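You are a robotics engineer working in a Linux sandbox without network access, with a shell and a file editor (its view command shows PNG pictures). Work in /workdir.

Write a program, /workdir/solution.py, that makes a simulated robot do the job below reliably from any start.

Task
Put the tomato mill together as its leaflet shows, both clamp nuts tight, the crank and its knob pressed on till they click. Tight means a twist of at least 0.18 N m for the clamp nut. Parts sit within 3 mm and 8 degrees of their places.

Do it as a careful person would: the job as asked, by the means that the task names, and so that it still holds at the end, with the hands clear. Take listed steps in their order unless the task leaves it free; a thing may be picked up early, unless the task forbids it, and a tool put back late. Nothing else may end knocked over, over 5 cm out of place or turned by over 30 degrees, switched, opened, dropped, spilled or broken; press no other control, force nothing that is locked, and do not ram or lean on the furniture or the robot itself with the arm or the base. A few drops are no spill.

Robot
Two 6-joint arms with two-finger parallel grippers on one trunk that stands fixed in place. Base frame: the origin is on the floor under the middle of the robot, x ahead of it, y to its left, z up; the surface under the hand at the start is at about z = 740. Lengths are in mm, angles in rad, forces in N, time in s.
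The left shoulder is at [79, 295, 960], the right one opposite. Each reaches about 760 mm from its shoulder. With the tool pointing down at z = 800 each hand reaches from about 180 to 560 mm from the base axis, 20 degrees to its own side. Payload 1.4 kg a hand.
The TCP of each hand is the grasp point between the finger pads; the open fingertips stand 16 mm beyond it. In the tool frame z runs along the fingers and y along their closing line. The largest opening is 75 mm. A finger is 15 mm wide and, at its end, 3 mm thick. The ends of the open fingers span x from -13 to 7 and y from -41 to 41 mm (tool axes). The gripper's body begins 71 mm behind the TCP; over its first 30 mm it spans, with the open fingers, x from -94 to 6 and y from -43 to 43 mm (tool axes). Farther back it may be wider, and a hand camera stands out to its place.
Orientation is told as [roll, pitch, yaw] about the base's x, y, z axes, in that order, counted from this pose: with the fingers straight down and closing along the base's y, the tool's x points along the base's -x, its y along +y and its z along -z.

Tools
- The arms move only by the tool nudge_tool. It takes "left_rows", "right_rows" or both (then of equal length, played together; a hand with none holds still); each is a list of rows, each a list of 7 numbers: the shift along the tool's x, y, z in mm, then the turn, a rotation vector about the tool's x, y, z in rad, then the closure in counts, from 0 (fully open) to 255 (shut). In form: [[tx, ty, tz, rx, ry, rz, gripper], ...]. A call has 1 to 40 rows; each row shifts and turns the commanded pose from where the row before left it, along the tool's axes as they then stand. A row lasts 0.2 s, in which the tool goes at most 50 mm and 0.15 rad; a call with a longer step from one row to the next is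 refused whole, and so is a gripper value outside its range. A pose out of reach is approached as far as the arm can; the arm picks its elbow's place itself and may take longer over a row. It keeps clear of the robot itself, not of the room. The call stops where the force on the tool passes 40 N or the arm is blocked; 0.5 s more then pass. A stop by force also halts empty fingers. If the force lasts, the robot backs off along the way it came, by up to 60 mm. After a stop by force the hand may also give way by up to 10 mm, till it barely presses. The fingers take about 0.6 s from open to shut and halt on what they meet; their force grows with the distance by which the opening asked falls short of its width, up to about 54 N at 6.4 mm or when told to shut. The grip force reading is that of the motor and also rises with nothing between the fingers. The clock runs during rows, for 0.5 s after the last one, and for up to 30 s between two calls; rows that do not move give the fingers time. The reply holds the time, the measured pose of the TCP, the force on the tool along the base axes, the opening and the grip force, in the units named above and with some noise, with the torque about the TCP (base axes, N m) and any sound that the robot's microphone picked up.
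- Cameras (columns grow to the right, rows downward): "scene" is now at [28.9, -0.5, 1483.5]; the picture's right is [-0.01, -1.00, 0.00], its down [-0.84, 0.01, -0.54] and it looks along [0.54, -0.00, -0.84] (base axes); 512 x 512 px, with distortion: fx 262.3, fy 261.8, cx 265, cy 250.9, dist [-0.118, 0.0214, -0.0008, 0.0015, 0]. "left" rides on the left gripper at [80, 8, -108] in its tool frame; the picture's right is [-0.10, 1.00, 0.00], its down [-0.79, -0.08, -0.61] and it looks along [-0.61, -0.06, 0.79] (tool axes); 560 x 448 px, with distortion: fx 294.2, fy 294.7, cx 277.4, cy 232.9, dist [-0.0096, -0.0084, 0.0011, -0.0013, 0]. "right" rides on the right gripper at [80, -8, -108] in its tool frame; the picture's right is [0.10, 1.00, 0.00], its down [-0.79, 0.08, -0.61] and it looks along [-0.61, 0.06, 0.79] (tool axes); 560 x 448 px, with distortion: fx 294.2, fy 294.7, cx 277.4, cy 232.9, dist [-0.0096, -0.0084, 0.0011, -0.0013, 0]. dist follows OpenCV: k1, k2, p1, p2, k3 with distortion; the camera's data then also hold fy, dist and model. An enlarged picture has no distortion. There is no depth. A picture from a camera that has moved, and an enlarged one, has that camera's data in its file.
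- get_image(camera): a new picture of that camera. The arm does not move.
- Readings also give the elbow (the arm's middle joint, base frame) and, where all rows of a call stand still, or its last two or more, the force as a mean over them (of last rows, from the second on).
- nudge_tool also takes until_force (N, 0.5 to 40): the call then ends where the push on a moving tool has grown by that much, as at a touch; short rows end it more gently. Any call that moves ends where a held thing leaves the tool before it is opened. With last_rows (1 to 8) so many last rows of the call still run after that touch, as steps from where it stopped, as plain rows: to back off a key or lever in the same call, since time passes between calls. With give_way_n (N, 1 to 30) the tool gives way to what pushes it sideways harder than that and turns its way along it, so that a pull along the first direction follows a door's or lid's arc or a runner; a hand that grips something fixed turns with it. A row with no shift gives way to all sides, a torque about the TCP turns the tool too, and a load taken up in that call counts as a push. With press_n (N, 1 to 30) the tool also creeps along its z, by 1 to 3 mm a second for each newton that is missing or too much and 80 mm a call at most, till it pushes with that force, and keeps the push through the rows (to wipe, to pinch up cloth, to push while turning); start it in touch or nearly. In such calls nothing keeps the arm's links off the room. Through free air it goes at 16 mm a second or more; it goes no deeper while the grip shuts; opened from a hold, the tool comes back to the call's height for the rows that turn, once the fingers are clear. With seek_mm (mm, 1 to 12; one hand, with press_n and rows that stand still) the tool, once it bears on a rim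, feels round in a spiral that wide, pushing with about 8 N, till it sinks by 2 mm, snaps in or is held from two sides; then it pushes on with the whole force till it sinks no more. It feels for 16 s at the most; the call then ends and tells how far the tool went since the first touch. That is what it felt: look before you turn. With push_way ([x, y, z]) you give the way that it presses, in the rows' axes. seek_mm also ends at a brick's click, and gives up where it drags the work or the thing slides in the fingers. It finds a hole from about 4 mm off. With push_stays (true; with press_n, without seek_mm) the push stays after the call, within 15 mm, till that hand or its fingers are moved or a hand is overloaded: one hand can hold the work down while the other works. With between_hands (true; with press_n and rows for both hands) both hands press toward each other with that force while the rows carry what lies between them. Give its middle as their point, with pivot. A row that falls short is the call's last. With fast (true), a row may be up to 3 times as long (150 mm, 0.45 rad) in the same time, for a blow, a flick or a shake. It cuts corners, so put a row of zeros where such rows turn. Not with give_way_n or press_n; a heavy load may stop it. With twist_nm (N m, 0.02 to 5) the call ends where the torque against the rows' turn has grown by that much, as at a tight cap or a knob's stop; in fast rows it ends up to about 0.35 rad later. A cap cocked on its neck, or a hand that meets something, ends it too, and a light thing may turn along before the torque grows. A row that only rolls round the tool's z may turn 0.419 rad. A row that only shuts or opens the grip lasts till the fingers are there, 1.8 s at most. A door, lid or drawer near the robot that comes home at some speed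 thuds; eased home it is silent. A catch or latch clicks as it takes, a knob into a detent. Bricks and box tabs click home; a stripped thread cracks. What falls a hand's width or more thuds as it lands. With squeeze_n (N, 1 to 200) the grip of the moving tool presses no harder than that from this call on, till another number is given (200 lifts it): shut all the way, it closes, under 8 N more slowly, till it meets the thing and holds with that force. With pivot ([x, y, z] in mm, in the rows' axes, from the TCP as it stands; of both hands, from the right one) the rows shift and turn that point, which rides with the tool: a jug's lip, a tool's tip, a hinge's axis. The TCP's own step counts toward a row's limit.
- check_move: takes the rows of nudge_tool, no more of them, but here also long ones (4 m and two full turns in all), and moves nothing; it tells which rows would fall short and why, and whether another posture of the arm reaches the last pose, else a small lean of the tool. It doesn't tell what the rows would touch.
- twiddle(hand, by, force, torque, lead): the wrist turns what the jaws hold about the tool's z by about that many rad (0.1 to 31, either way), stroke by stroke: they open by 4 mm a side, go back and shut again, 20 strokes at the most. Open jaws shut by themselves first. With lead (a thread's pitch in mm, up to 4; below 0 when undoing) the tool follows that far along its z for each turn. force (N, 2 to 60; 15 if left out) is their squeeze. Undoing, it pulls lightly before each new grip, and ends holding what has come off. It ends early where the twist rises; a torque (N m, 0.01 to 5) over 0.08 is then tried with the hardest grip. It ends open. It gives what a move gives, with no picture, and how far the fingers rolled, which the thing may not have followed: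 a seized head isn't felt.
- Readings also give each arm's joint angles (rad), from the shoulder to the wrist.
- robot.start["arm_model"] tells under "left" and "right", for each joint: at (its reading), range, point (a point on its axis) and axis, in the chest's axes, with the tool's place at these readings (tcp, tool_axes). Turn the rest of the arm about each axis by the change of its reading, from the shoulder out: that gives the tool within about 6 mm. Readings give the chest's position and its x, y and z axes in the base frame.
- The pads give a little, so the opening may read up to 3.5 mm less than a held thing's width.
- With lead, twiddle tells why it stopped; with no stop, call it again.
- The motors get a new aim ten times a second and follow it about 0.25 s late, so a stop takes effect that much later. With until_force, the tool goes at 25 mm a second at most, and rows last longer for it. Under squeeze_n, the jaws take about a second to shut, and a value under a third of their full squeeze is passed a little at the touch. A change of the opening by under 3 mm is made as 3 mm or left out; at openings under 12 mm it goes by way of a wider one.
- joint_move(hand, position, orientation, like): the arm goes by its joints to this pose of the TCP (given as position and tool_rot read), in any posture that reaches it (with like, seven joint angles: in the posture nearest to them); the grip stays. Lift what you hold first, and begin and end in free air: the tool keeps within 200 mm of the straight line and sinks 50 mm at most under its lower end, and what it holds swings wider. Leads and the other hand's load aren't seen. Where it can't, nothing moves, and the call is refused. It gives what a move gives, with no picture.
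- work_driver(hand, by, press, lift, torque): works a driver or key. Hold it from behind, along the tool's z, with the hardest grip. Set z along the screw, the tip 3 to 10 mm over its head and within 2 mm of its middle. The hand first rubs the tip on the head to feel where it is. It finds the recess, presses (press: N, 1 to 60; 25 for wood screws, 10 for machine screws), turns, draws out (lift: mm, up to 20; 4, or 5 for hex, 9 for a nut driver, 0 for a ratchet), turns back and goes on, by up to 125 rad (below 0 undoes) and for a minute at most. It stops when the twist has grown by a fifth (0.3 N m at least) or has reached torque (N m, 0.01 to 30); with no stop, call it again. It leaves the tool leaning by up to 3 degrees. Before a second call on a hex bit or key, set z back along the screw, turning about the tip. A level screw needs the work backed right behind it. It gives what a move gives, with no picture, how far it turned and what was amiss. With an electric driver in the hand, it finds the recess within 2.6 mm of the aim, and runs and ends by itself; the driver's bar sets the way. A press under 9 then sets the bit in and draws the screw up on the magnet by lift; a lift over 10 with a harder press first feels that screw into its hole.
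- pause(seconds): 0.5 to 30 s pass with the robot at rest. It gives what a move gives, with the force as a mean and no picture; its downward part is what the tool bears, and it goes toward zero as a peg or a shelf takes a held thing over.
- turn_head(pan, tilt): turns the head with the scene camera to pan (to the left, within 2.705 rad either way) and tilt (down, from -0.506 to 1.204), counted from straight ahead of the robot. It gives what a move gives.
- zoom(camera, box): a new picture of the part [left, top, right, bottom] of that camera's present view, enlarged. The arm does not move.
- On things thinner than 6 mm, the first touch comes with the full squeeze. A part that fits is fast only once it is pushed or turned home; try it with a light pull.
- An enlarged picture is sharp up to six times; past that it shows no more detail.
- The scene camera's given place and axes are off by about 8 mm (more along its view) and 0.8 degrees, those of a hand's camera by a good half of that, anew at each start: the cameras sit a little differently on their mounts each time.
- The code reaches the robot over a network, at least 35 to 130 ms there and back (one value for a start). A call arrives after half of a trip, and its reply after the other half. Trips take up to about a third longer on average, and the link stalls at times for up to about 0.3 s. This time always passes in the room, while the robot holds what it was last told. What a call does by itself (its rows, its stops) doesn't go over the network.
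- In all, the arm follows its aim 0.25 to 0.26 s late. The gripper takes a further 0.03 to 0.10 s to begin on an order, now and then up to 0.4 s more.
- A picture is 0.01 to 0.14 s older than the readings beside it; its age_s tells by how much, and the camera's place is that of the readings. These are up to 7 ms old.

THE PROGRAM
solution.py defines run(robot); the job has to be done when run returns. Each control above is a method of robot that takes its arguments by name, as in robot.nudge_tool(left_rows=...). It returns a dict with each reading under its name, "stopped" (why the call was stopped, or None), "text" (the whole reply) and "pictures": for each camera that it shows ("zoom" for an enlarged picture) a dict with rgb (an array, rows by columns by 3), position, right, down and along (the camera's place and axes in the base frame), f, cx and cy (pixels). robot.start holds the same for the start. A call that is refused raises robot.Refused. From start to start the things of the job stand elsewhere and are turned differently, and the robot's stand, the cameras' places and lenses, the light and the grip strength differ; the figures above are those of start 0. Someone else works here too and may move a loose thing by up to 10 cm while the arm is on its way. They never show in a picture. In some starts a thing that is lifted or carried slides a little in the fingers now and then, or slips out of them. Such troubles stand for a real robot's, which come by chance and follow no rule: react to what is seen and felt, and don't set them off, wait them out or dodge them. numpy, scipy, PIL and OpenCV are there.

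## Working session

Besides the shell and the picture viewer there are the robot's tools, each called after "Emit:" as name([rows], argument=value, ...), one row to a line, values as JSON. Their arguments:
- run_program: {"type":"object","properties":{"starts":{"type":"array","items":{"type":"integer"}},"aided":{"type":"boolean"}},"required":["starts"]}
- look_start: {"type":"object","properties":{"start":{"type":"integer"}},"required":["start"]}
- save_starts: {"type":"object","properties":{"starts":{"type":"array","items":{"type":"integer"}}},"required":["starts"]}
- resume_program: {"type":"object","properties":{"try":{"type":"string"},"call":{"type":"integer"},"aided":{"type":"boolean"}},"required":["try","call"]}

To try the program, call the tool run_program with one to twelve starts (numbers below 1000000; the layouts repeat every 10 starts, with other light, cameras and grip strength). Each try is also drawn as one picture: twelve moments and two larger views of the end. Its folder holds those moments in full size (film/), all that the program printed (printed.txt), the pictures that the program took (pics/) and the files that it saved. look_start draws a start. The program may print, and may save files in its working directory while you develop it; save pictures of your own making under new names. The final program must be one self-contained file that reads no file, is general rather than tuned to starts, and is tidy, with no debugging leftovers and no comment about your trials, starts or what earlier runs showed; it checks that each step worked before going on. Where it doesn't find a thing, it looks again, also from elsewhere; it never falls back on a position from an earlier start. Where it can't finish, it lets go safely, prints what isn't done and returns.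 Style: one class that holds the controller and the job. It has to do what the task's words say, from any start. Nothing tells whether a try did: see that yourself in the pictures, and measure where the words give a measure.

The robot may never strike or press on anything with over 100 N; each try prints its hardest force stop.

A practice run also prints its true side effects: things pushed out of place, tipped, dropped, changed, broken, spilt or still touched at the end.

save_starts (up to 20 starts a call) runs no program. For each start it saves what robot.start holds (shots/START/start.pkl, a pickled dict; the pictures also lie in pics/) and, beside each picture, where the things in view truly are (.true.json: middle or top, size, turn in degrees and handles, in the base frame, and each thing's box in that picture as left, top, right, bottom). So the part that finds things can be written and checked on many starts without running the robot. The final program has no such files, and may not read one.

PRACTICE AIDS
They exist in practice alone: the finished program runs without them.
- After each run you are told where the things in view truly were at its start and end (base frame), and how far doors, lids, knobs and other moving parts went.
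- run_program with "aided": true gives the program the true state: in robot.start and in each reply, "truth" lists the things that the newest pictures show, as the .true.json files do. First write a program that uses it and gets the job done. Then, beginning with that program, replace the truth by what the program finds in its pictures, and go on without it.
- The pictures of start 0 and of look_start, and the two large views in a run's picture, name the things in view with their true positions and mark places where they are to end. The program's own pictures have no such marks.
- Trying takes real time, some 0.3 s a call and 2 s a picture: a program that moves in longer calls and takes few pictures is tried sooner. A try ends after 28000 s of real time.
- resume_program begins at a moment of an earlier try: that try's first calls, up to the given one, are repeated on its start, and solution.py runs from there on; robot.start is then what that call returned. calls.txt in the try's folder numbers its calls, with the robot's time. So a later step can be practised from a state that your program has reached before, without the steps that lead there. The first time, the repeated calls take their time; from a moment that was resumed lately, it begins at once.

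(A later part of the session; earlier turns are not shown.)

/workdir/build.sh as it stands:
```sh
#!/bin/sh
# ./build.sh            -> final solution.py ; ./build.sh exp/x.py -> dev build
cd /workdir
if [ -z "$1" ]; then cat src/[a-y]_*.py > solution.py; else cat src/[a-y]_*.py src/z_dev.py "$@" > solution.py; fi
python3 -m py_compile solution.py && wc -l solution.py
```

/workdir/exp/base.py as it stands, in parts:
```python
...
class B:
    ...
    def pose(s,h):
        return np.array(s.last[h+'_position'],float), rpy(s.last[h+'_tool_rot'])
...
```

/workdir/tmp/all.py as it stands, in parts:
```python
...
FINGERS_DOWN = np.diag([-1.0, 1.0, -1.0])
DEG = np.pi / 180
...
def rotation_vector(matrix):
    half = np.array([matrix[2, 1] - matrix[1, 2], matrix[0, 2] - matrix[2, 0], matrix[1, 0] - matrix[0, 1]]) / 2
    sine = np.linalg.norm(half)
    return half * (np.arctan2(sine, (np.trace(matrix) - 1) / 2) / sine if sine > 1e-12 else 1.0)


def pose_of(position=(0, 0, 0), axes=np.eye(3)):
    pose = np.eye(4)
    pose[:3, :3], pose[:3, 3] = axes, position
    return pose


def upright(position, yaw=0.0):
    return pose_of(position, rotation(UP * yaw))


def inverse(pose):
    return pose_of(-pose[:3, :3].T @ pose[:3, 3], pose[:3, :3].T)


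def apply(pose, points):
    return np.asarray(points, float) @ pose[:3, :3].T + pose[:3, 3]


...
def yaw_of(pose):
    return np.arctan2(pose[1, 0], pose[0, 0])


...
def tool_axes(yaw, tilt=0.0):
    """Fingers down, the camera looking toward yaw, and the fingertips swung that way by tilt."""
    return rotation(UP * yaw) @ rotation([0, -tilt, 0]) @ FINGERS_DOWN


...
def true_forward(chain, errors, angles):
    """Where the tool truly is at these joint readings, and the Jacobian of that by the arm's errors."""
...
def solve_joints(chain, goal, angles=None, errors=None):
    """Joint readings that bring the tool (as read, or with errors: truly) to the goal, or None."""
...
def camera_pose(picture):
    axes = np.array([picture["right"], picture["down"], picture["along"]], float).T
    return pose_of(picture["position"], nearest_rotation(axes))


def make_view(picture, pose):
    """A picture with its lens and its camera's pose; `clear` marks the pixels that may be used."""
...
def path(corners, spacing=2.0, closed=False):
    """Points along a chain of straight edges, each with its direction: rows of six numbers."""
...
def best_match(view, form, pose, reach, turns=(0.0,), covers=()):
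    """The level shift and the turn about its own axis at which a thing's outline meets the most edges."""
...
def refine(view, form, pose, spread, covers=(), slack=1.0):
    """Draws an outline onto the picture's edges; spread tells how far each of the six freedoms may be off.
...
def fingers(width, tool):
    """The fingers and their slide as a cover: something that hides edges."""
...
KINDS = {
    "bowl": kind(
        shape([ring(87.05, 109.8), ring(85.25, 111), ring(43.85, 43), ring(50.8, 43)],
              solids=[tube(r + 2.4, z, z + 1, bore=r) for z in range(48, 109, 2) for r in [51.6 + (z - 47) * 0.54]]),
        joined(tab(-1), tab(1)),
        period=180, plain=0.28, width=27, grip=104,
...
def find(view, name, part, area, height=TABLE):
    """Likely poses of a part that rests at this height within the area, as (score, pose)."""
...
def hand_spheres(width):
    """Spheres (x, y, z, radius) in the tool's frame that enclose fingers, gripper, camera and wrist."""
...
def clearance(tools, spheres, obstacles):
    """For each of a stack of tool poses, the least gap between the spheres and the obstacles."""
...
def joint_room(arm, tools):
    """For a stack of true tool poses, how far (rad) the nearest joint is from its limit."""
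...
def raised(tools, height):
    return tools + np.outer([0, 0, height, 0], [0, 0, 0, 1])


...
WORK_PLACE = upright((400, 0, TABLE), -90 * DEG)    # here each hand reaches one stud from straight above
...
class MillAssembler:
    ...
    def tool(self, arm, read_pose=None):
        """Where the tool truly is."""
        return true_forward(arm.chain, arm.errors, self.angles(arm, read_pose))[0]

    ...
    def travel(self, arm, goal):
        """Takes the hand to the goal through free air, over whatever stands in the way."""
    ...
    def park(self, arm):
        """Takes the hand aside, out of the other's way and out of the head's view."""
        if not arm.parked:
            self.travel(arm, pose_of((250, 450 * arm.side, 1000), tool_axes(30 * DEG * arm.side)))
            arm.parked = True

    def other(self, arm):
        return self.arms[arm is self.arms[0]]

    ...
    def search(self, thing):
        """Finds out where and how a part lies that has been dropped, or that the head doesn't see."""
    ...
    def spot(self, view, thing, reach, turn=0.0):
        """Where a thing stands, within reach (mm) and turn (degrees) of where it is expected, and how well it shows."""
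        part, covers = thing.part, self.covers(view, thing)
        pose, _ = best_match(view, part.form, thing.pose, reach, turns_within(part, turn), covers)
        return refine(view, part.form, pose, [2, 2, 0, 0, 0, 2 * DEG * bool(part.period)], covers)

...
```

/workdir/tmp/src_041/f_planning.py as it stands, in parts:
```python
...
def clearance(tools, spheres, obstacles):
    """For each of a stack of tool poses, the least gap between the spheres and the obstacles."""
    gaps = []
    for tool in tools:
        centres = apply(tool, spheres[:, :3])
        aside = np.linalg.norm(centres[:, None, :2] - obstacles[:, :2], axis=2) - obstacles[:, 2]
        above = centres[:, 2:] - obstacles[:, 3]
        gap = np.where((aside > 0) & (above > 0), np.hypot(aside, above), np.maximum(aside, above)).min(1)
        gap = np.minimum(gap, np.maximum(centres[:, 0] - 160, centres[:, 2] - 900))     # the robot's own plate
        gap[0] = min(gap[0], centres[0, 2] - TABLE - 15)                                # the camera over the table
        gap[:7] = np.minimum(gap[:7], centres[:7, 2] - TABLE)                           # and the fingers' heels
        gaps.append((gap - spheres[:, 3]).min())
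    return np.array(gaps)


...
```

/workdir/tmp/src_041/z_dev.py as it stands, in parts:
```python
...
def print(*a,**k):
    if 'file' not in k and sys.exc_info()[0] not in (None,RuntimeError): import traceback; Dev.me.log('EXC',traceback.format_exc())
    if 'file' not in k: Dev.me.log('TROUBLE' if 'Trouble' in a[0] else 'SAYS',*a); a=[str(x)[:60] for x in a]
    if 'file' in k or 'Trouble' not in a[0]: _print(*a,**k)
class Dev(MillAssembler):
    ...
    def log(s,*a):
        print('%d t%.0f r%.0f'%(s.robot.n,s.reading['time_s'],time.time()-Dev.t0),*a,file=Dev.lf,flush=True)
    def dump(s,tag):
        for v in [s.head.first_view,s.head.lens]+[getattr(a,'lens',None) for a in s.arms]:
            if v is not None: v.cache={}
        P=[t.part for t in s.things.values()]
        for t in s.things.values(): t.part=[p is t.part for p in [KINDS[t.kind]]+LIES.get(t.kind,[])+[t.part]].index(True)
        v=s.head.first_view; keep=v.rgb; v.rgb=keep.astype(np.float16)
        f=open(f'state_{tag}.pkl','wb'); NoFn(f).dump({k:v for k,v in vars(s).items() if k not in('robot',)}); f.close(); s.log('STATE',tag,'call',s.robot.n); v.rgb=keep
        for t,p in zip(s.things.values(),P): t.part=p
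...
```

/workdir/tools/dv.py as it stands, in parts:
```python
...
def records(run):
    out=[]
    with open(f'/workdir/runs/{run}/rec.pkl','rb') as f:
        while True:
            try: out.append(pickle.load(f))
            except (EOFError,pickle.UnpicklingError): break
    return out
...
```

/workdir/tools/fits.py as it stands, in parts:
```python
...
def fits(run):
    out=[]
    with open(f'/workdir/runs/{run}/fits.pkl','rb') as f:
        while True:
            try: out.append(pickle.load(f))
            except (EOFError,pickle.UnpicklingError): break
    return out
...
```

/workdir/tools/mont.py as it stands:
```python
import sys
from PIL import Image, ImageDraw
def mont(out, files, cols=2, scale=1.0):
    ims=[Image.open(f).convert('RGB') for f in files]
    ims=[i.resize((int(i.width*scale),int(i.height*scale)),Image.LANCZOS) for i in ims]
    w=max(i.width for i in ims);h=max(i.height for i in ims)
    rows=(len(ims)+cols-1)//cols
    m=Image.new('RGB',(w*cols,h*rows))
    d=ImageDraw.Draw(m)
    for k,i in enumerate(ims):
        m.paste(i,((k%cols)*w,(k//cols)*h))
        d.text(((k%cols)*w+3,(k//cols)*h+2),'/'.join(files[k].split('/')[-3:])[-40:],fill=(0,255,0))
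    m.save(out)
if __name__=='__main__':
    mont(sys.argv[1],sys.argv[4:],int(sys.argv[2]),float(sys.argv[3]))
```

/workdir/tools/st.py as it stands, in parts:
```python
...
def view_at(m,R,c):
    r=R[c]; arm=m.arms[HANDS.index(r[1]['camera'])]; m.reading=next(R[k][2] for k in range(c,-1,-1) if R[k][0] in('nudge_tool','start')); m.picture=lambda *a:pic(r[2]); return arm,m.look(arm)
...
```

View /workdir/tmp/a.png

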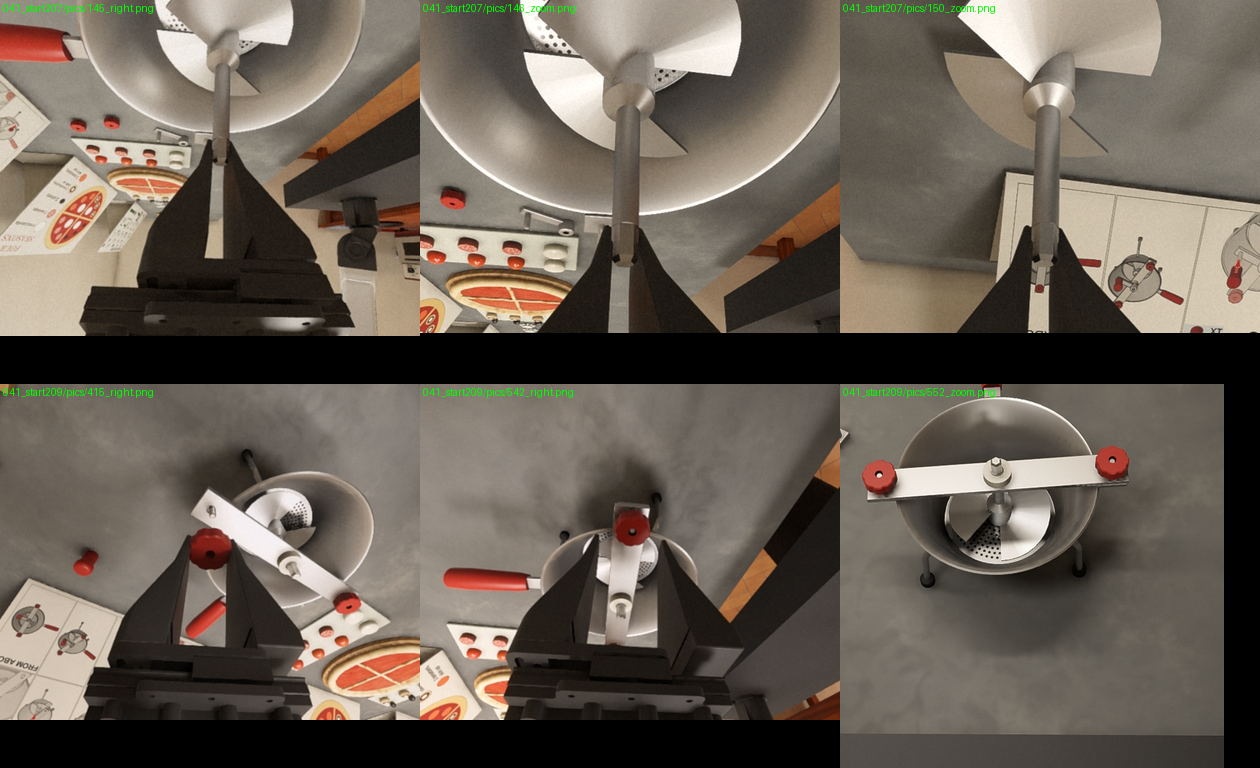

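```bash
cd /workdir; tools/slips | grep -v "^03[23457]\|^040\|^028" | cut -c1-100; python3 - <<'EOF'
import sys,glob,re; sys.path.insert(0,'/workdir/tools')
from dv import *
R=records('042_start202')
print(R[250][2]['text'][600:1100])
from fits import fits
import collections
D=collections.defaultdict(list)
for d in sorted(glob.glob('runs/039_*')+glob.glob('runs/042_*')+glob.glob('runs/030_*')):
    L=open(d+'/log.txt').readlines()
    for i,l in enumerate(L):
        if ' IN BOWL ' in l:
            n=l.split()[5]
            D[n].append((float(re.search(r'share (\S+)',L[i-2]).group(1)),float(re.search(r'share (\S+)',L[i-1]).group(1))))
for n,v in D.items():
    v=np.array(v); print(n,np.sort(v[:,0])[:6],np.sort(v[:,1])[:6],len(v))
EOF
for d in runs/039_start10[0-5]; do grep -B7 "PULL to" $d/log.txt | grep " mv\|PULL" | tail -4 | sed 's/ M \[[^]]*\]//; s/ r[0-9]* / /; s/ Fm.*//' | grep -v "mv[678] " | cut -c1-140; done
```

```text
023_start34 crank grip t810 slip t814 mv19 row 7 [514.9 174.1 895.0]
027_start40 disc grip t189 slip t196 mv29 row 27 [341.5 379.6 801.6]
027_start40 crank grip t509 slip t512 mv22 row 6 [308.5 260.4 904.2]
027_start42 paddle grip t311 slip t314 mv19 row 5 [579.1 -287.4 964.5]
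027_start49 bar grip t270 slip t273 mv18 row 5 [496.1 -261.6 865.6]
030_start79 crank grip t788 slip t792 mv28 row 5 [429.9 219.7 926.9]
038_start70 None grip t603 slip t616 mv3 row 3 [409.6 -102.5 879.6]
039_start105 paddle grip t228 slip t232 mv16 row 4 [605.9 -120.4 931.2]
042_start205 paddle grip t222 slip t226 mv16 row 4 [613.1 -129.6 929.7]
.0]
right hand out of reach, approached as far as the arm can: row 3 (row 3: the arm would meet the robot's body; short by 4.0 mm and 0.0 rad)
right joints allow a turn about the tool's z of: [3.665, 0.0]
chest position: [0.0, -0.2, 959.9]
chest axes: [[1.0, 0.0, 0.0], [0.0, 1.0, 0.0], [0.0, 0.0, 1.0]]
head pan, tilt: [0.0, 1.049]
disc [0.27 0.32 0.32 0.35 0.36 0.39] [0.42 0.42 0.47 0.52 0.53 0.54] 23
paddle [0.36 0.39 0.4  0.42 0.43 0.45] [0.35 0.36 0.43 0.44 0.45 0.47] 23
bar [0.36 0.4  0.42 0.43 0.44 0.44] [0.65 0.67 0.69 0.7  0.7  0.7 ] 23
bush [0.31 0.33 0.35 0.37 0.4  0.4 ] [0.5  0.57 0.61 0.65 0.67 0.67] 23
nut [0.38 0.38 0.39 0.4  0.4  0.4 ] [0.44 0.46 0.46 0.46 0.48 0.48] 46
crank [0.37 0.37 0.4  0.41 0.44 0.44] [0.42 0.43 0.46 0.46 0.48 0.48] 22
knob [0.44 0.44 0.45 0.47 0.47 0.47] [0.47 0.55 0.57 0.57 0.6  0.61] 22
108 t227   mv34 l [400.1 113.0 864.4] y-88.1 l13.9 lag [-0.1 -5.8 4.7 -1.1 -0.2 -1.8] F [-0.4 1.7 -2.7]
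109 t228   mv2 l [400.5 113.5 864.2] y-87.9 l13.8 lag [-0.4 -0.5 -3.1 -0.1 0.0 -0.2] F [0.4 0.4 1.7]
112 t232 PULL to [402.7 15.3 740.7] y-87.3 l0.0
110 t225   mv33 l [398.4 117.5 863.5] y-88.2 l38.6 lag [1.6 -5.0 5.0 -1.4 -0.4 -1.5] F [-2.3 -0.7 -2.2]
111 t226   mv2 l [398.2 117.5 863.2] y-88.2 l38.5 lag [0.3 0.0 -2.7 -0.1 -0.1 0.1] F [-0.6 0.2 1.5]
114 t229 PULL to [400.6 8.5 740.7] y-87.9 l0.0
100 t224   mv16 l [400.9 104.5 863.1] y-89.0 l9.8 lag [-0.9 2.3 5.8 -0.2 0.0 -1.0] F [3.3 -2.7 -2.2]
101 t225   mv2 l [401.2 104.2 862.2] y-88.9 l9.8 lag [-0.3 0.3 -1.4 0.0 0.1 -0.1] F [0.7 -0.5 1.2]
104 t228 PULL to [404.2 -2.2 740.7] y-88.7 l0.0
110 t229   mv35 l [398.9 115.7 864.0] y-88.4 l38.9 lag [1.1 -3.2 4.5 -1.1 -0.1 -1.5] F [-0.6 0.6 -1.4]
111 t230   mv2 l [398.3 115.8 862.5] y-88.2 l38.8 lag [0.6 -0.1 -2.1 -0.1 0.1 -0.2] F [2.1 0.7 0.9]
114 t233 PULL to [400.0 4.4 740.7] y-88.0 l0.0
80 t180   mv33 l [398.5 110.8 863.5] y-88.9 l13.8 lag [1.5 -3.6 5.6 -1.2 -0.1 -1.1] F [-0.5 0.3 -3.7]
81 t181   mv2 l [398.0 110.4 863.2] y-88.8 l13.7 lag [0.4 0.4 -2.1 -0.1 -0.0 -0.1] F [1.1 -1.0 0.6]
84 t184 PULL to [397.6 7.3 740.7] y-88.5 l0.0
78 t175   mv32 l [399.7 110.7 864.7] y-88.6 l19.2 lag [0.3 -3.0 4.5 -0.8 -0.0 -1.4] F [3.2 -0.8 -1.2]
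79 t176   mv2 l [399.6 111.7 863.9] y-88.3 l19.0 lag [0.1 -1.0 -2.6 -0.2 -0.1 -0.3] F [-0.3 0.0 2.1]
82 t179 PULL to [403.9 6.7 740.7] y-87.4 l0.0
```

```bash
cd /workdir && cat tools/dv.py | cut -c1-200; cat tools/st.py | cut -c1-220; python3 - <<'EOF'
import sys,json; sys.path.insert(0,'/workdir/tools')
from dv import *
from PIL import Image
def load(run,n):
    j=json.load(open(f'runs/{run}/pics/{n}.json')); j['rgb']=np.array(Image.open(f'runs/{run}/pics/{n}.png').convert('RGB')); return make_view(j,camera_pose(j))
for n in ('175_zoom','552_zoom'):
    v=load('041_start209',n)
    p,s=best_match(v,KINDS['bowl'].form,WORK_PLACE,40,np.arange(-12,13)*DEG)
    f=refine(v,KINDS['bowl'].form,p,[2,2,0,0,0,2*DEG]); print(n,f.pose[:3,3],yaw_of(f.pose)/DEG,s,f.share)
EOF
```

```text
import glob, pickle, sys, json, time
import numpy as np, cv2
from PIL import Image
np.set_printoptions(precision=2, suppress=True, linewidth=200)
_s=''.join(open(_f).read() for _f in sorted(glob.glob('/workdir/src/[a-y]_*.py'))); open('/workdir/tmp/all.py','w').write(_s); exec(compile(_s,'/workdir/tmp/all.py','exec'))
def draw(view,items,size=480,margin=25,box=None):
    P=[project(view,outline(f,p,view.pose[:3,3],c[0] if c else ())[0]) for f,p,*c in items]
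    if box is None:
        A=np.vstack(P); H,W=view.clear.shape; A=A[(A>0).all(1)&(A<[W,H]).all(1)]
        if not len(A): A=np.array([[0,0],[W,H]])
        lo,hi=A.min(0)-margin,A.max(0)+margin
    else: lo,hi=np.array(box[:2],float),np.array(box[2:],float)
    k=size/(hi-lo).max(); o=(lo+hi)/2-size/2/k
    im=cv2.warpAffine(np.clip(view.rgb,0,255).astype(np.uint8),np.array([[k,0,-o[0]*k],[0,k,-o[1]*k]]),(size,size),flags=cv2.INTER_CUBIC)
    for p,col in zip(P,[(0,255,0),(0,120,255),(255,255,0),(255,0,255),(0,255,255)]*5):
        for u in (p-o)*k:
            if np.abs(u).max()<1e4: cv2.circle(im,(int(u[0]*16),int(u[1]*16)),10,col,-1,cv2.LINE_AA,4)
    return im
def label(im,t):
    cv2.putText(im,t,(3,13),0,.42,(0,0,0),3); cv2.putText(im,t,(3,13),0,.42,(255,255,0),1); return im
def save(ims,cols,f='/workdir/tmp/a.png'):
    ims=list(ims)
    while len(ims)%cols: ims.append(ims[0]*0)
    Image.fromarray(np.vstack([np.hstack(ims[i:i+cols]) for i in range(0,len(ims),cols)])).save(f)
def records(run):
    out=[]
    with open(f'/workdir/runs/{run}/rec.pkl','rb') as f:
        while True:
            try: out.append(pickle.load(f))
            except (EOFError,pickle.UnpicklingError): break
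    return out
def dec(rep):
    return dict(rep,pictures={k:dict(v,rgb=cv2.imdecode(v['rgb'],1)) for k,v in rep['pictures'].items()})
def pic(rep): return list(dec(rep)['pictures'].values())[0]
def truth_poses(T):
    out=[]
    for t in T:
        n=t['name'].split()[-1]
        if n not in KINDS: continue
        a=t['yaw']*DEG; d=np.array([np.cos(a),np.sin(a),0]); c=np.array([*t['centre'][:2],t['foot_top_z'][0]])
        if n=='crank': c=c-28.3*d
        if n=='bowl': c=c+51*d; a+=np.pi/2
        out.append((n,upright(c,a)))
    return out
def lean_of(pose):
    return np.arccos(np.clip(pose[2, 2], -1, 1))
from dv import *
def load(run,tag):
    m=MillAssembler.__new__(MillAssembler); vars(m).update(pickle.load(open(f'/workdir/runs/{run}/state_{tag}.pkl','rb')))
    for t in m.things.values(): t.part=([KINDS[t.kind]]+LIES.get(t.kind,[]))[t.part or 0]; vars(t).setdefault('doubtful',vars(t).get('dropped',False))
    vars(m).setdefault('rest',None if len(vars(m).get('blocks',[]))<9 else upright((*m.blocks[4,:2],TABLE),np.arctan2(*(m.blocks[8]-m.blocks[0])[1::-1]))); m.head.first_view.rgb=m.head.first_view.rgb.astype(np.float32); 
def view_at(m,R,c):
    r=R[c]; arm=m.arms[HANDS.index(r[1]['camera'])]; m.reading=next(R[k][2] for k in range(c,-1,-1) if R[k][0] in('nudge_tool','start')); m.picture=lambda *a:pic(r[2]); return arm,m.look(arm)
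def resurvey(m,R,last=None):
    last=last or [i for i,r in enumerate(R) if r[0]=='zoom' and r[1]['camera']=='scene'][-1]
    it=iter(range(last-5,last+1)); m.picture=lambda *a:pic(R[next(it)][2]); m.park=lambda a:None; m.survey()
175_zoom [400.43  17.75 740.  ] -86.75203224320727 0.37677512 0.29876819065739246
552_zoom [376.61  33.08 740.  ] -87.95195784165729 0.2779337 0.2572639255659397
```

```bash
cd /workdir && python3 - <<'EOF'
import sys,json; sys.path.insert(0,'/workdir/tools')
from st import *
m=load('042_start209','end')
def view(n):
    j=json.load(open(f'runs/041_start209/pics/{n}.json')); j['rgb']=np.array(Image.open(f'runs/041_start209/pics/{n}.png').convert('RGB'))
    arm=m.arms[0 if (j.get('camera') or n).find('left')>=0 else 1]
    a=solve_joints(arm.chain,camera_pose(j)@inverse(arm.given_mount)); tool=true_forward(arm.chain,arm.errors,a)[0]
    v=make_view(j,tool@arm.mount); v.tool=tool; return v
for n in ('200_right','240_left','268_left','387_left','415_right','542_right','560_left','572_left','584_left','639_right'):
    v=view(n); cov=[fingers(40,v.tool)]
    p,s=best_match(v,KINDS['bowl'].form,WORK_PLACE,45,np.arange(-12,13,2)*DEG,cov)
    p,s=best_match(v,KINDS['bar'].form,raised(p,113),10,np.arange(-12,13,1)*DEG,cov)
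    print(n,p[:2,3],round(yaw_of(p)/DEG),round(s,2),v.tool[:3,3])
EOF
for d in runs/039_start10* runs/042*; do grep "TRUTH" $d/log.txt | grep -o "TRUTH bowl \[[^]]*\] y[-0-9]*" | cut -c12- | uniq | tr '\n' ' '; echo; done
```

```text
200_right [397.26  15.26] -88 0.59 [396.89  13.48 901.01]
240_left [395.49  13.49] -88 0.61 [394.91  14.95 908.62]
268_left [395.22  12.6 ] -88 0.43 [391.04 110.17 928.44]
387_left [395.63  18.  ] -90 0.41 [392.59 114.57 914.32]
415_right [394.6   17.42] -90 0.61 [394.83 -81.08 928.75]
542_right [376.49  37.07] -86 0.6 [388.7  -73.39 913.06]
560_left [374.77  35.94] -86 0.48 [366.24 141.32 910.62]
572_left [374.23  30.83] -87 0.44 [373.87 133.22 919.55]
584_left [371.71  52.27] -87 0.48 [374.28 135.91 919.46]
639_right [385.6   12.42] -87 0.51 [388.45 -84.18 913.33]
[446 19] y-177 [445 21] y-177 [441 16] y-178 [439 18] y180 [440 18] y180 
[453 16] y-178 [452 19] y-179 [448 16] y180 [449 16] y180 
[455 -1] y-179 [453 -5] y-180 [452 -3] y179 
[452 13] y-177 [450 17] y-178 [445 14] y-179 
[513 34] y-88 [441 12] y-178 [439 17] y180 [434 14] y179 
[463 11] y-177 [460 7] y-178 [458 9] y179 
[453 14] y-178 [452 16] y-180 [448 14] y180 
[532 74] y-90 [451 0] y-179 [448 5] y-180 [445 2] y180 
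[546 24] y-98 [453 5] y-179 [451 8] y180 [448 6] y179 
[457 10] y-178 [454 13] y-179 [451 12] y-179 
[588 -84] y-86 [458 -3] y-179 [456 -7] y-180 [453 -5] y179 
[453 15] y-177 [449 9] y-178 [448 11] y-180 
[532 74] y-90 [460 -3] y-179 [460 -3] y-178 [458 0] y180 [454 -3] y178 
[451 14] y-178 [449 18] y-180 [447 16] y180 
```

```bash
cd /workdir && python3 tools/mont.py tmp/a.png 2 1.1 runs/041_start209/pics/542_right.png runs/041_start209/pics/387_left.png; awk '$1>=495 && $1<=520' runs/041_start209/calls.txt | cut -d' ' -f1,2,4 | sed 's/nudge_tool/n/' | tr '\n' ';'; echo; W=150 tools/l 042_start209 478 490 | grep " mv\|grip"
```

```text
495 787.8 n;496 788.8 n;497 789.9 n;498 790.9 n;499 791.0 get_image;500 792.2 n;501 793.0 n;502 795.4 n;503 796.2 n;504 797.2 n;505 799.0 n;506 803.6 n;507 808.4 n;508 808.4 zoom;509 808.5 zoom;510 808.5 zoom;511 808.6 zoom;512 808.7 zoom;513 808.7 zoom;514 818.6 n;515 823.0 n;516 823.1 get_image;517 824.5 n;518 824.6 get_image;519 825.6 n;520 826.4 n;
478 t750 mv1 r [396.6 -78.9 878.1] y99.1 l0.2 lag [0.0 0.9 2.5] F [-0.1 -0.1 -0.5] Fm [] w 42.6 
479 t751 mv1 r [398.7 -76.6 882.8] y99.1 l0.5 lag [-1.8 -0.0 -1.2] F [0.9 0.5 -0.2] Fm [] w 42.6 
480 t752 grip r [395.0 -77.6 882.7] y98.7 l0.4 lag [1.9 1.0 -1.1] F [-1.4 -0.3 1.0] Fm [-0.7 -0.3 0.5] w 25.8 
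481 t754 mv44 r [395.4 -78.6 882.9] y86.8 l0.8 lag [0.0 0.0 0.0] F [0.7 0.4 0.8] Fm [] w 25.6 {'stopped': 'stopped in row 5 (right hand): the torque g
482 t755 mv1 r [395.4 -78.5 882.8] y86.7 l0.8 lag [0.0 -0.1 0.1] F [0.2 0.6 0.4] Fm [0.4 1.0 0.0] w 25.6 
483 t756 mv1 l [395.4 130.3 859.1] y-90.2 l35.1 lag [0.6 0.7 0.1] F [1.8 0.4 2.8] Fm [] w 27.9 
484 t757 grip l [394.6 130.8 857.7] y-90.2 l34.9 lag [1.5 0.2 1.5] F [1.8 0.2 0.6] Fm [0.9 0.0 0.8] w 49.8 
485 t758 mv4 l [392.4 156.2 890.2] y-89.8 l34.4 lag [3.8 0.5 5.9] F [-0.3 -0.3 -0.8] Fm [] w 49.8 
486 t759 mv1 r [395.4 -78.6 883.1] y86.8 l0.8 lag [0.0 0.1 0.0] F [1.6 1.0 0.2] Fm [] w 25.6 
487 t760 grip r [395.5 -78.8 882.6] y86.9 l0.8 lag [-0.1 0.3 0.5] F [-0.2 0.0 0.0] Fm [0.8 0.9 0.2] w 41.6 
488 t761 mv3 r [394.6 -78.4 905.7] y87.2 l1.2 lag [0.6 0.2 4.4] F [-2.8 -2.4 -1.0] Fm [] w 41.6 
489 t762 mv2 r [394.5 -79.2 916.9] y87.4 l1.4 lag [0.1 0.8 3.8] F [-2.0 -1.9 -1.4] Fm [] w 41.6 
```

View /workdir/tmp/a.png

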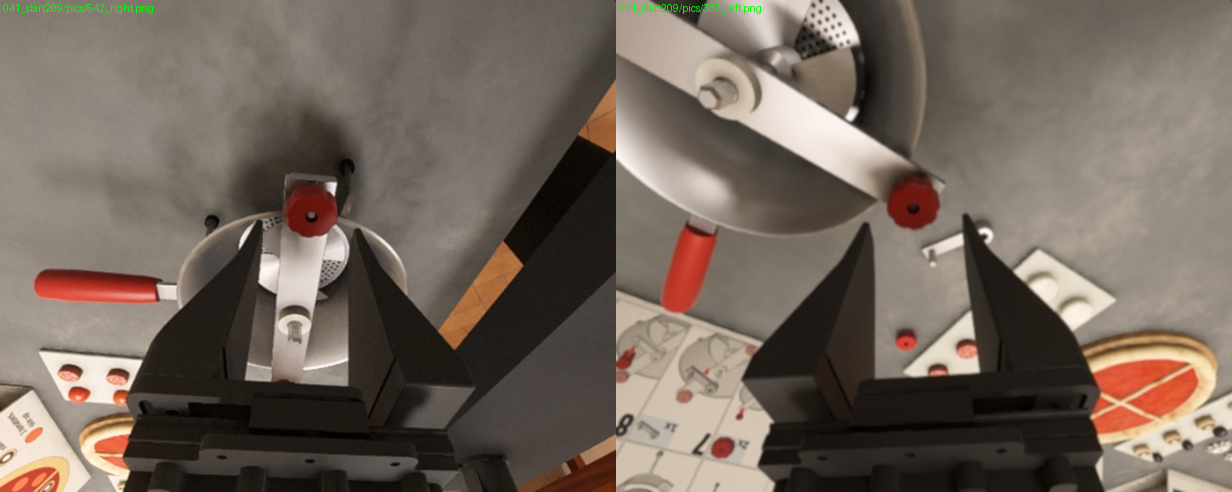

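```bash
cd /workdir && python3 - <<'EOF'
for run,a,b in (('041_start209',376,500),('042_start209',376,491)):
    L=[l.split() for l in open(f'/workdir/runs/{run}/calls.txt')]
    t=[float(l[1]) for l in L]
    print(run,' '.join('%.1f'%(t[i]-t[i-1]) for i in range(a,b)))
EOF
python3 - <<'EOF'
import glob,re,numpy as np
# drift of the nut hand and holder during screwing, all logged runs
for d in sorted(glob.glob('/workdir/runs/039_*')+glob.glob('/workdir/runs/042_*')):
    L=open(d+'/log.txt').readlines(); out=[]
    for i,l in enumerate(L):
        if ' IN BOWL nut' in l:
            rows=[x for x in L[i-14:i] if re.search(r' (mv\d+|grip) [lr] ',x)]
            P=lambda x:np.array([float(v) for v in re.search(r'\[([^]]*)\]',x).group(1).split()])
            h=rows[-1].split()[4]; own=[P(x) for x in rows if x.split()[4]==h]
            nut=P(L[i-1]); out.append('%s %s nut-tool %s'%(h,np.round(own[-3]-own[-6],1),np.round(nut-own[-3],1)[:2]))
    print(d[-8:],*out)
EOF
```

```text
041_start209 0.1 0.2 2.4 1.0 0.1 0.8 0.8 0.8 0.7 0.8 0.8 0.8 0.9 0.7 0.8 0.9 0.7 0.8 0.8 4.1 4.0 0.9 0.8 0.8 1.0 4.6 1.4 0.8 0.8 0.7 0.8 2.0 3.2 0.7 0.8 3.4 1.0 0.9 6.3 0.7 1.0 3.4 0.7 0.8 1.0 3.4 0.7 1.0 3.4 0.7 1.5 3.6 0.8 0.9 3.4 0.8 0.9 3.5 0.7 1.0 3.6 0.8 0.7 1.0 3.4 0.8 0.9 3.5 0.7 0.8 1.5 3.3 0.8 1.0 3.4 0.7 0.8 1.5 3.6 0.7 1.4 3.4 0.7 0.8 1.0 6.2 0.9 0.9 3.4 0.8 0.7 1.0 6.2 0.8 1.0 3.3 0.8 0.8 1.0 8.6 0.8 0.9 2.0 0.8 0.7 1.0 5.2 0.7 1.0 2.0 0.7 0.8 1.5 1.6 0.8 1.7 1.0 1.3 1.0 1.0 1.1 1.0 0.1 1.2
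042_start209 0.8 1.0 1.7 2.4 0.1 0.2 1.8 0.8 0.0 0.9 0.7 0.8 0.8 1.0 0.7 0.8 0.9 0.8 1.0 0.8 4.0 0.7 0.8 0.8 0.9 4.6 1.4 0.8 5.5 3.4 0.8 1.0 3.4 0.7 1.0 6.2 0.8 0.9 3.6 0.9 1.0 3.3 1.0 1.0 3.4 0.8 0.9 3.4 0.8 1.0 3.4 0.7 1.0 3.4 0.8 1.0 3.4 0.8 1.0 3.4 0.7 1.0 3.7 0.8 0.9 3.4 0.8 0.9 3.4 0.8 1.0 3.4 0.8 1.0 3.3 0.8 0.8 1.9 6.2 0.8 0.9 3.4 0.8 1.0 6.2 0.8 0.9 3.4 0.8 1.0 9.7 0.7 1.0 2.2 0.8 0.7 1.5 5.2 0.7 1.0 2.1 0.8 0.8 0.9 2.3 0.8 0.8 0.9 1.4 0.8 0.9 1.2 1.0 0.0 0.4
start100 r [-0.6 -0.3 -0.2] nut-tool [-0.6  0.3] l [-0.6  0.5 -0.3] nut-tool [3.  0.9]
start101 l [-0.3  0.1 -0.9] nut-tool [1.8 1.9] r [ 0.6 -0.6 -0.2] nut-tool [-1.   0.9]
start102 r [ 0.  -0.1  0. ] nut-tool [ 0.1 -5.1] l [-0.7  0.9 -0.8] nut-tool [1.5 0.6]
start103 l [ 0.  -0.1  0.1] nut-tool [1.  1.6] r [ 1.1 -0.6  0.1] nut-tool [-2.1 -1.8]
start104 l [ 0.1 -0.2  0.1] nut-tool [0.7 0.8] r [ 0.5 -0.5  0. ] nut-tool [-1.8  0.4]
start105 r [-0.5 -1.2 -1.8] nut-tool [ 0.3 -2. ] l [0.1 0.4 0.2] nut-tool [0.5 3.6]
start106 l [-0.3 -0.2 -0.3] nut-tool [2.2 2.3] r [ 0.1 -0.1  0.1] nut-tool [-0.5 -3.7]
start107 l [ 0.7  0.  -0.3] nut-tool [2.2 4.6] r [-0.1  0.2  0.5] nut-tool [-0.3 -0.8]
start108 l [ 0.  -0.1  0.1] nut-tool [1.  0.4] r [ 0.3 -1.  -0.6] nut-tool [-0.7 -0.3]
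start109 l [ 0.   0.1 -0.1] nut-tool [1.5 2.7] r [0.4 0.  0. ] nut-tool [-1.7 -1. ]
start202 r [ 0.  -0.1 -0.2] nut-tool [ 0.8 -2.2] l [-0.1  0.6 -0.1] nut-tool [-0.5  0.2]
start205 r [ 0.3  0.  -0.2] nut-tool [-0.5 -2.1] l [-0.4 -0.6  0.4] nut-tool [2.6 1.2]
start207 l [ 0.  -0.3  0.1] nut-tool [2.9 3. ] r [ 0.  -0.2 -0.1] nut-tool [-0.1 -1.5]
start209 l [ 0.1  0.3 -0.1] nut-tool [2.4 3.3] r [ 0.1 -0.2 -0.3] nut-tool [-1.5 -2.1]
```

```bash
cd /workdir && python3 - <<'EOF'
import sys; sys.path.insert(0,'/workdir/tools')
from dv import *
S=hand_spheres(49)
for z in (789.6,760.6):
    T=pose_of((248.3,-17.3,z),tool_axes(135*DEG,15*DEG))
    C=apply(T,S[:,:3]); g=np.maximum(C[:,0]-160,C[:,2]-900)-S[:,3]
    i=np.argsort(g)[:4]; print(z,i,g[i],C[i])
EOF
grep -l "" runs/*/rec.pkl | wc -l; cat > exp/plate.py <<'EOF'
def run(robot):
    m=Dev(robot); rng=np.random.default_rng(1); out=[]
    for arm in m.arms:
        m.park(m.other(arm))
        m.travel(arm,pose_of((330,130*arm.side,900),tool_axes(-30*DEG*arm.side,0)))
        n=0
        while n<450:
            y=rng.uniform(-120,430)*arm.side; x=rng.uniform(190,330)
            rad=np.arctan2(y-300*arm.side,x-60)
            T=pose_of((x,y,rng.uniform(755,800)),tool_axes(rad+rng.uniform(-115,115)*DEG,rng.uniform(-30,45)*DEG))
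            c=clearance([T],hand_spheres(49),np.array([[0,0,1,0.]]))[0]
            if joint_room(arm,T)<=0 or not -8<c<45: continue
            n+=1
            rows=[]; A=arm.aim
            for P in (raised(T,170),T):
                st=inverse(A)@P; rows.append(np.r_[st[:3,3],rotation_vector(st[:3,:3])].tolist()+[90]); A=P
            try: r=robot.check_move(**{arm.name+'_rows':rows})
            except robot.Refused as e: r={'text':'REF '+str(e)}
            out.append((arm.name,T,c,r['text']))
    pickle.dump(out,open('plate.pkl','wb'))
EOF
./build.sh exp/plate.py
```

```text
789.6 [18  6 74 20] [ 9.14  9.24 21.06 22.75] [[188.14   0.44 889.25]
 [180.24   1.97 868.26]
 [195.06 -14.54 858.19]
 [224.67 -85.13 972.75]]
760.6 [21 18  6 20] [ 7.62  9.14  9.24 14.67] [[188.08 -48.54 957.62]
 [188.14   0.44 860.25]
 [180.24   1.97 839.26]
 [224.67 -85.13 943.75]]
106
2068 solution.py
```

Emit:
run_program(starts=[20], aided=true)

```text
start 20: the program ran to its end; ended at 67 s after 904 calls; force stops 0; side effects: none; picture: runs/043_start20/film.png
truly, at the start (base frame, mm): tomato mill bowl middle [571.0, 99.0, 805.0], turned -87.0 degrees; sieve disc middle [446.0, -146.0, 751.0], turned 96.0 degrees; mill paddle middle [654.0, -129.0, 789.0], turned 101.0 degrees; bridge bar middle [514.0, -254.0, 754.0], turned 5.0 degrees; bearing bush middle [421.0, -44.0, 748.0], turned 143.0 degrees; clamp nut middle [367.0, 111.0, 747.0], turned -132.0 degrees; clamp nut middle [289.0, 160.0, 747.0], turned -60.0 degrees; mill crank middle [288.0, 251.0, 753.0], turned -73.0 degrees; crank knob middle [387.0, 245.0, 760.0], turned -6.0 degrees; wooden rest middle [514.0, -254.0, 746.0], turned 5.0 degrees; mozzarella slice middle [457.0, 378.0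, 754.0], turned -90.0 degrees; sausage slice middle [523.0, 378.0, 754.0], turned -53.0 degrees; mozzarella slice middle [460.0, 442.0, 754.0], turned 90.0 degrees
truly, at the end (base frame, mm): tomato mill bowl middle [571.0, 99.0, 805.0], turned -87.0 degrees; sieve disc middle [446.0, -146.0, 751.0], turned 96.0 degrees; mill paddle middle [654.0, -129.0, 789.0], turned 101.0 degrees; bridge bar middle [514.0, -254.0, 754.0], turned 5.0 degrees; bearing bush middle [421.0, -44.0, 748.0], turned 143.0 degrees; clamp nut middle [367.0, 111.0, 747.0], turned -132.0 degrees; clamp nut middle [289.0, 160.0, 747.0], turned -60.0 degrees; mill crank middle [288.0, 251.0, 753.0], turned -73.0 degrees; crank knob middle [387.0, 245.0, 760.0], turned -6.0 degrees; wooden rest middle [514.0, -254.0, 746.0], turned 5.0 degrees; mozzarella slice middle [460.0, 442.0, 754.0], turned 90.0 degrees; mozzarella slice middle [457.0, 378.0, 754.0], turned -90.0 degrees; tomato half middle [526.0, 442.0, 756.0], turned 127.0 degrees; sausage slice middle [523.0, 378.0, 754.0], turned -53.0 degrees; prep board middle [557.0, 410.0, 744.0], turned -90.0 degrees; tomato half middle [592.0, 442.0, 756.0], turned 164.0 degrees
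```

```bash
cd /workdir && python3 - <<'EOF'
import sys,re,collections; sys.path.insert(0,'/workdir/tools')
from dv import *
D=pickle.load(open('runs/043_start20/plate.pkl','rb'))
print(collections.Counter(re.sub(r'[-\d.]+','N',t)[:110] for *_,t in D).most_common(6))
c=np.array([d[2] for d in D]); bad=np.array(['meet' in d[3] for d in D]); oth=np.array(['short' in d[3] and 'meet' not in d[3] for d in D])
for lo in range(-8,45,4):
    k=(c>=lo)&(c<lo+4); print(lo,k.sum(),bad[k].sum(),oth[k].sum())
S=hand_spheres(49)
for n,T,cc,t in D:
    if 'meet' in t and cc>10:
        C=apply(T,S[:,:3]); g=np.maximum(C[:,0]-160,C[:,2]-900)-S[:,3]; i=g.argmin()
        A=T@pose_of(axes=FINGERS_DOWN)
        print(n[0],T[:3,3].round(),round(yaw_of(A)/DEG),round(np.arcsin(A[2,0])/DEG),round(cc),i,C[i].round(),re.findall(r'short by ([\d.]+)',t))
EOF
```

```text
[('every row is in reach', 750), ("right hand would fall short: row N (row N: the arm would meet the robot's body; short by N mm and N rad; no cl", 45), ("left hand would fall short: row N (row N: the arm would meet the robot's body; short by N mm and N rad; no cle", 31), ('right hand would fall short: row N (row N: joint N at its end (N is at the shoulder); short by N mm and N rad;', 25), ('left hand would fall short: row N (row N: joint N at its end (N is at the shoulder); short by N mm and N rad; ', 23), ('left hand would fall short: row N, N (row N: joint N at its end (N is at the shoulder); short by N mm and N ra', 13)]
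-8 93 19 5
-4 97 21 8
0 69 5 9
4 93 18 5
8 77 10 4
12 56 3 3
16 78 2 7
20 54 0 1
24 65 0 5
28 52 0 6
32 64 0 7
36 52 0 5
40 43 0 6
44 7 0 1
l [275.  61. 788.] -133 -6 11 22 [209. -49. 961.] ['23.0']
l [ 234. -102.  784.] -105 15 12 16 [ 191. -147.  884.] ['14.0']
l [231. 255. 794.] 92 4 19 18 [198. 327. 881.] ['4.0']
l [255.  35. 781.] -130 13 15 25 [223.  97. 965.] ['8.0']
r [ 224. -338.  777.] 93 0 11 22 [ 192. -229.  961.] ['39.0']
r [ 269. -375.  794.] -124 -6 16 16 [ 195. -430.  867.] ['14.0']
r [ 249. -375.  786.] -111 1 14 16 [ 193. -437.  869.] ['19.0']
r [251.  38. 771.] 124 20 14 20 [224. -38. 950.] ['6.0']
r [250.  71. 775.] 114 0 10 20 [184.  60. 960.] ['34.0']
r [225.   9. 792.] 95 9 11 18 [190.  71. 886.] ['16.0']
```

```bash
cd /workdir && python3 - <<'EOF'
import sys,re,collections; sys.path.insert(0,'/workdir/tools')
from dv import *
D=[d for d in pickle.load(open('runs/043_start20/plate.pkl','rb')) if 'meet' in d[3] or 'every' in d[3]]
bad=np.array(['meet' in d[3] for d in D]); S=hand_spheres(49)
C=np.array([apply(d[1],S[:,:3]) for d in D])
res=[]
for x0 in range(140,200,5):
    row=[]
    for z0 in range(880,990,10):
        g=(np.maximum(C[...,0]-x0,C[...,2]-z0)-S[:,3]).min(1)
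        row.append('%2d/%3d'%((bad&(g>5)).sum(),(~bad&(g>5)).sum()))
    print(x0,*row)
print(bad.sum(),(~bad).sum())
# which spheres discriminate
for name,idx in (('cam',[0,1,2]),('neck',[3,4]),('heel',[5,6]),('body',range(7,19)),('wrist',range(19,27))):
    idx=list(idx); g=(np.maximum(C[:,idx,0]-160,C[:,idx,2]-900)-S[idx,3]).min(1)
    print(name,np.percentile(g[bad],[0,25,50,75,100]).round(),np.percentile(g[~bad],[0,1,5,25,50]).round())
EOF
```

```text
140 78/750 74/739 52/702 29/675 18/652  8/640  8/636  8/635  8/634  8/634  8/634
145 78/750 74/735 50/689 26/659 15/627  6/613  6/609  6/609  6/608  6/608  6/608
150 69/726 63/696 42/640 22/605 11/569  4/555  3/551  3/551  3/550  3/550  3/550
155 57/682 50/647 34/580 17/544  7/510  1/494  1/491  1/491  1/489  1/489  1/489
160 47/652 40/609 28/535 12/494  4/460  1/441  1/435  1/435  1/434  1/434  1/434
165 28/618 22/570 18/489  7/437  2/405  0/386  0/378  0/376  0/376  0/376  0/376
170 14/587 12/531  9/446  2/391  1/355  0/335  0/328  0/326  0/326  0/326  0/326
175  1/547  1/487  0/394  0/337  0/302  0/281  0/274  0/272  0/272  0/272  0/272
180  0/494  0/429  0/339  0/281  0/251  0/229  0/222  0/220  0/220  0/220  0/220
185  0/447  0/380  0/293  0/239  0/205  0/182  0/178  0/177  0/177  0/177  0/177
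190  0/397  0/331  0/246  0/190  0/149  0/126  0/119  0/118  0/118  0/118  0/118
195  0/346  0/283  0/200  0/149  0/111  0/ 84  0/ 77  0/ 77  0/ 77  0/ 77  0/ 77
78 750
cam [ -8.  15.  67. 102. 122.] [-8. -7. -3. 19. 52.]
neck [ 2. 25. 32. 43. 63.] [27. 35. 47. 75. 95.]
heel [-5.  6. 15. 23. 77.] [  4.  20.  34.  73. 103.]
body [-8.  4. 10. 16. 26.] [ 5. 16. 26. 54. 77.]
wrist [-8.  2.  7. 17. 34.] [-8. -7. -4.  9. 24.]
```

```bash
cd /workdir && sed -i 's/np.maximum(centres\[:, 0\] - 160, centres\[:, 2\] - 900))/np.maximum(centres[:, 0] - 175, centres[:, 2] - 885))/' src/f_planning.py && grep -n "175" src/f_planning.py && cat > tmp/k.py <<'EOF'
import sys,re; sys.path.insert(0,'/workdir/tools')
from st import *
from fits import fits
for d in sorted(glob.glob('runs/039_*')+glob.glob('runs/042_*')+glob.glob('runs/033_*')):
    run=d[5:]; F=fits(run)
    cs=[f for f in F if f['name']=='knob' and f['by']=='check_hold' and any(g['call']==f['call'] and g['name']=='hover' for g in F)]
    if not cs: continue
    R=records(run); m=load(run,'end'); f=cs[0]; c=f['call']
    for t in m.things.values(): t.pose=f['things'][t.name]
    peg=[g for g in F if g['call']==c and g['name']=='hover'][0]
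    crank=m.things['crank']; p0=crank.pose; o=[]
    for cc in (c-1,c):
        arm,v=view_at(m,R,cc)
        for dy in (-14,0.7,14):
            crank.pose=p0@upright((0,0,0),dy*DEG); t0=time.time()
            fit=m.spot(v,crank,4,30)
            o.append('%4.1f/%.2f'%(np.linalg.norm(apply(fit.pose,(56,0,0))[:2]-peg['pose'][:2,3]),fit.share))
    print(run,'peg %.2f'%peg['share'],'was %.1f'%np.linalg.norm(apply(p0,(56,0,0))[:2]-peg['pose'][:2,3]),*o,'%.1fs'%(time.time()-t0))
EOF
python3 tmp/k.py
```

```text
39:        gap = np.minimum(gap, np.maximum(centres[:, 0] - 175, centres[:, 2] - 885))     # the robot's own plate
033_start91 peg 0.75 was 0.7  0.7/0.54  0.7/0.54  0.7/0.54  0.1/0.66  0.1/0.66  0.1/0.66 0.2s
033_start93 peg 0.63 was 0.8  0.4/0.57  0.4/0.57  0.4/0.57  0.1/0.60  0.1/0.60  0.1/0.60 0.2s
033_start94 peg 0.71 was 0.3  0.6/0.57  0.6/0.57  0.6/0.57  0.1/0.70  0.1/0.70  0.1/0.70 0.2s
033_start95 peg 0.84 was 0.2  0.4/0.54  0.4/0.53  0.4/0.53  0.2/0.75  0.2/0.75  0.2/0.75 0.2s
033_start96 peg 0.74 was 0.7  0.6/0.57  0.6/0.57  0.6/0.57  0.0/0.69  0.0/0.69  0.0/0.69 0.3s
033_start97 peg 0.78 was 0.4  0.5/0.55  0.5/0.55  0.5/0.55  0.2/0.68  0.2/0.68  0.2/0.68 0.2s
033_start98 peg 0.76 was 0.7  0.4/0.53  0.4/0.53  0.3/0.53  0.1/0.69  0.1/0.69  0.1/0.69 0.2s
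033_start99 peg 0.87 was 0.7  0.3/0.68  0.3/0.68  0.3/0.68  0.2/0.75  0.2/0.75  0.2/0.75 0.2s
039_start100 peg 0.74 was 0.4  0.6/0.63  0.6/0.63  0.6/0.64  0.2/0.68  0.2/0.68  0.2/0.68 0.2s
039_start101 peg 0.74 was 0.6  0.5/0.56  0.5/0.56  0.5/0.56  0.1/0.70  0.1/0.70  0.1/0.70 0.2s
039_start102 peg 0.59 was 0.4  0.7/0.50  0.7/0.50  0.7/0.51  0.0/0.61  0.0/0.61  0.0/0.61 0.2s
039_start103 peg 0.74 was 0.4  0.4/0.61  0.4/0.61  0.4/0.61  0.1/0.62  0.1/0.62  0.1/0.62 0.2s
039_start104 peg 0.68 was 0.5  0.5/0.61  0.5/0.61  0.5/0.61  0.2/0.72  0.2/0.72  0.2/0.72 0.2s
039_start105 peg 0.72 was 0.8  0.5/0.58  0.5/0.58  0.5/0.58  0.2/0.67  0.2/0.67  0.2/0.67 0.2s
039_start106 peg 0.73 was 0.9  0.9/0.58  0.9/0.59  0.9/0.58  0.0/0.69  0.0/0.69  0.0/0.69 0.2s
039_start107 peg 0.58 was 0.5  0.7/0.47  0.8/0.47  0.8/0.47  0.2/0.60  0.2/0.60  0.2/0.60 0.2s
039_start108 peg 0.75 was 0.8  0.3/0.63  0.3/0.63  0.3/0.63  0.2/0.66  0.2/0.66  0.2/0.66 0.2s
039_start109 peg 0.75 was 1.3  0.5/0.59  0.5/0.60  0.5/0.59  0.1/0.70  0.1/0.70  0.1/0.70 0.2s
042_start202 peg 0.59 was 0.3  0.4/0.55  0.4/0.55  0.4/0.55  0.2/0.62  0.2/0.62  0.2/0.62 0.2s
042_start205 peg 0.85 was 0.4  0.1/0.55  0.1/0.55  0.1/0.55  0.1/0.72  0.1/0.72  0.1/0.72 0.2s
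042_start207 peg 0.74 was 0.1  0.4/0.68  0.4/0.68  0.4/0.68  0.2/0.76  0.2/0.76  0.2/0.76 0.2s
042_start209 peg 0.32 was 4.1  5.7/0.57  5.7/0.57  5.7/0.57  6.2/0.60  6.2/0.60  6.2/0.60 0.2s
```

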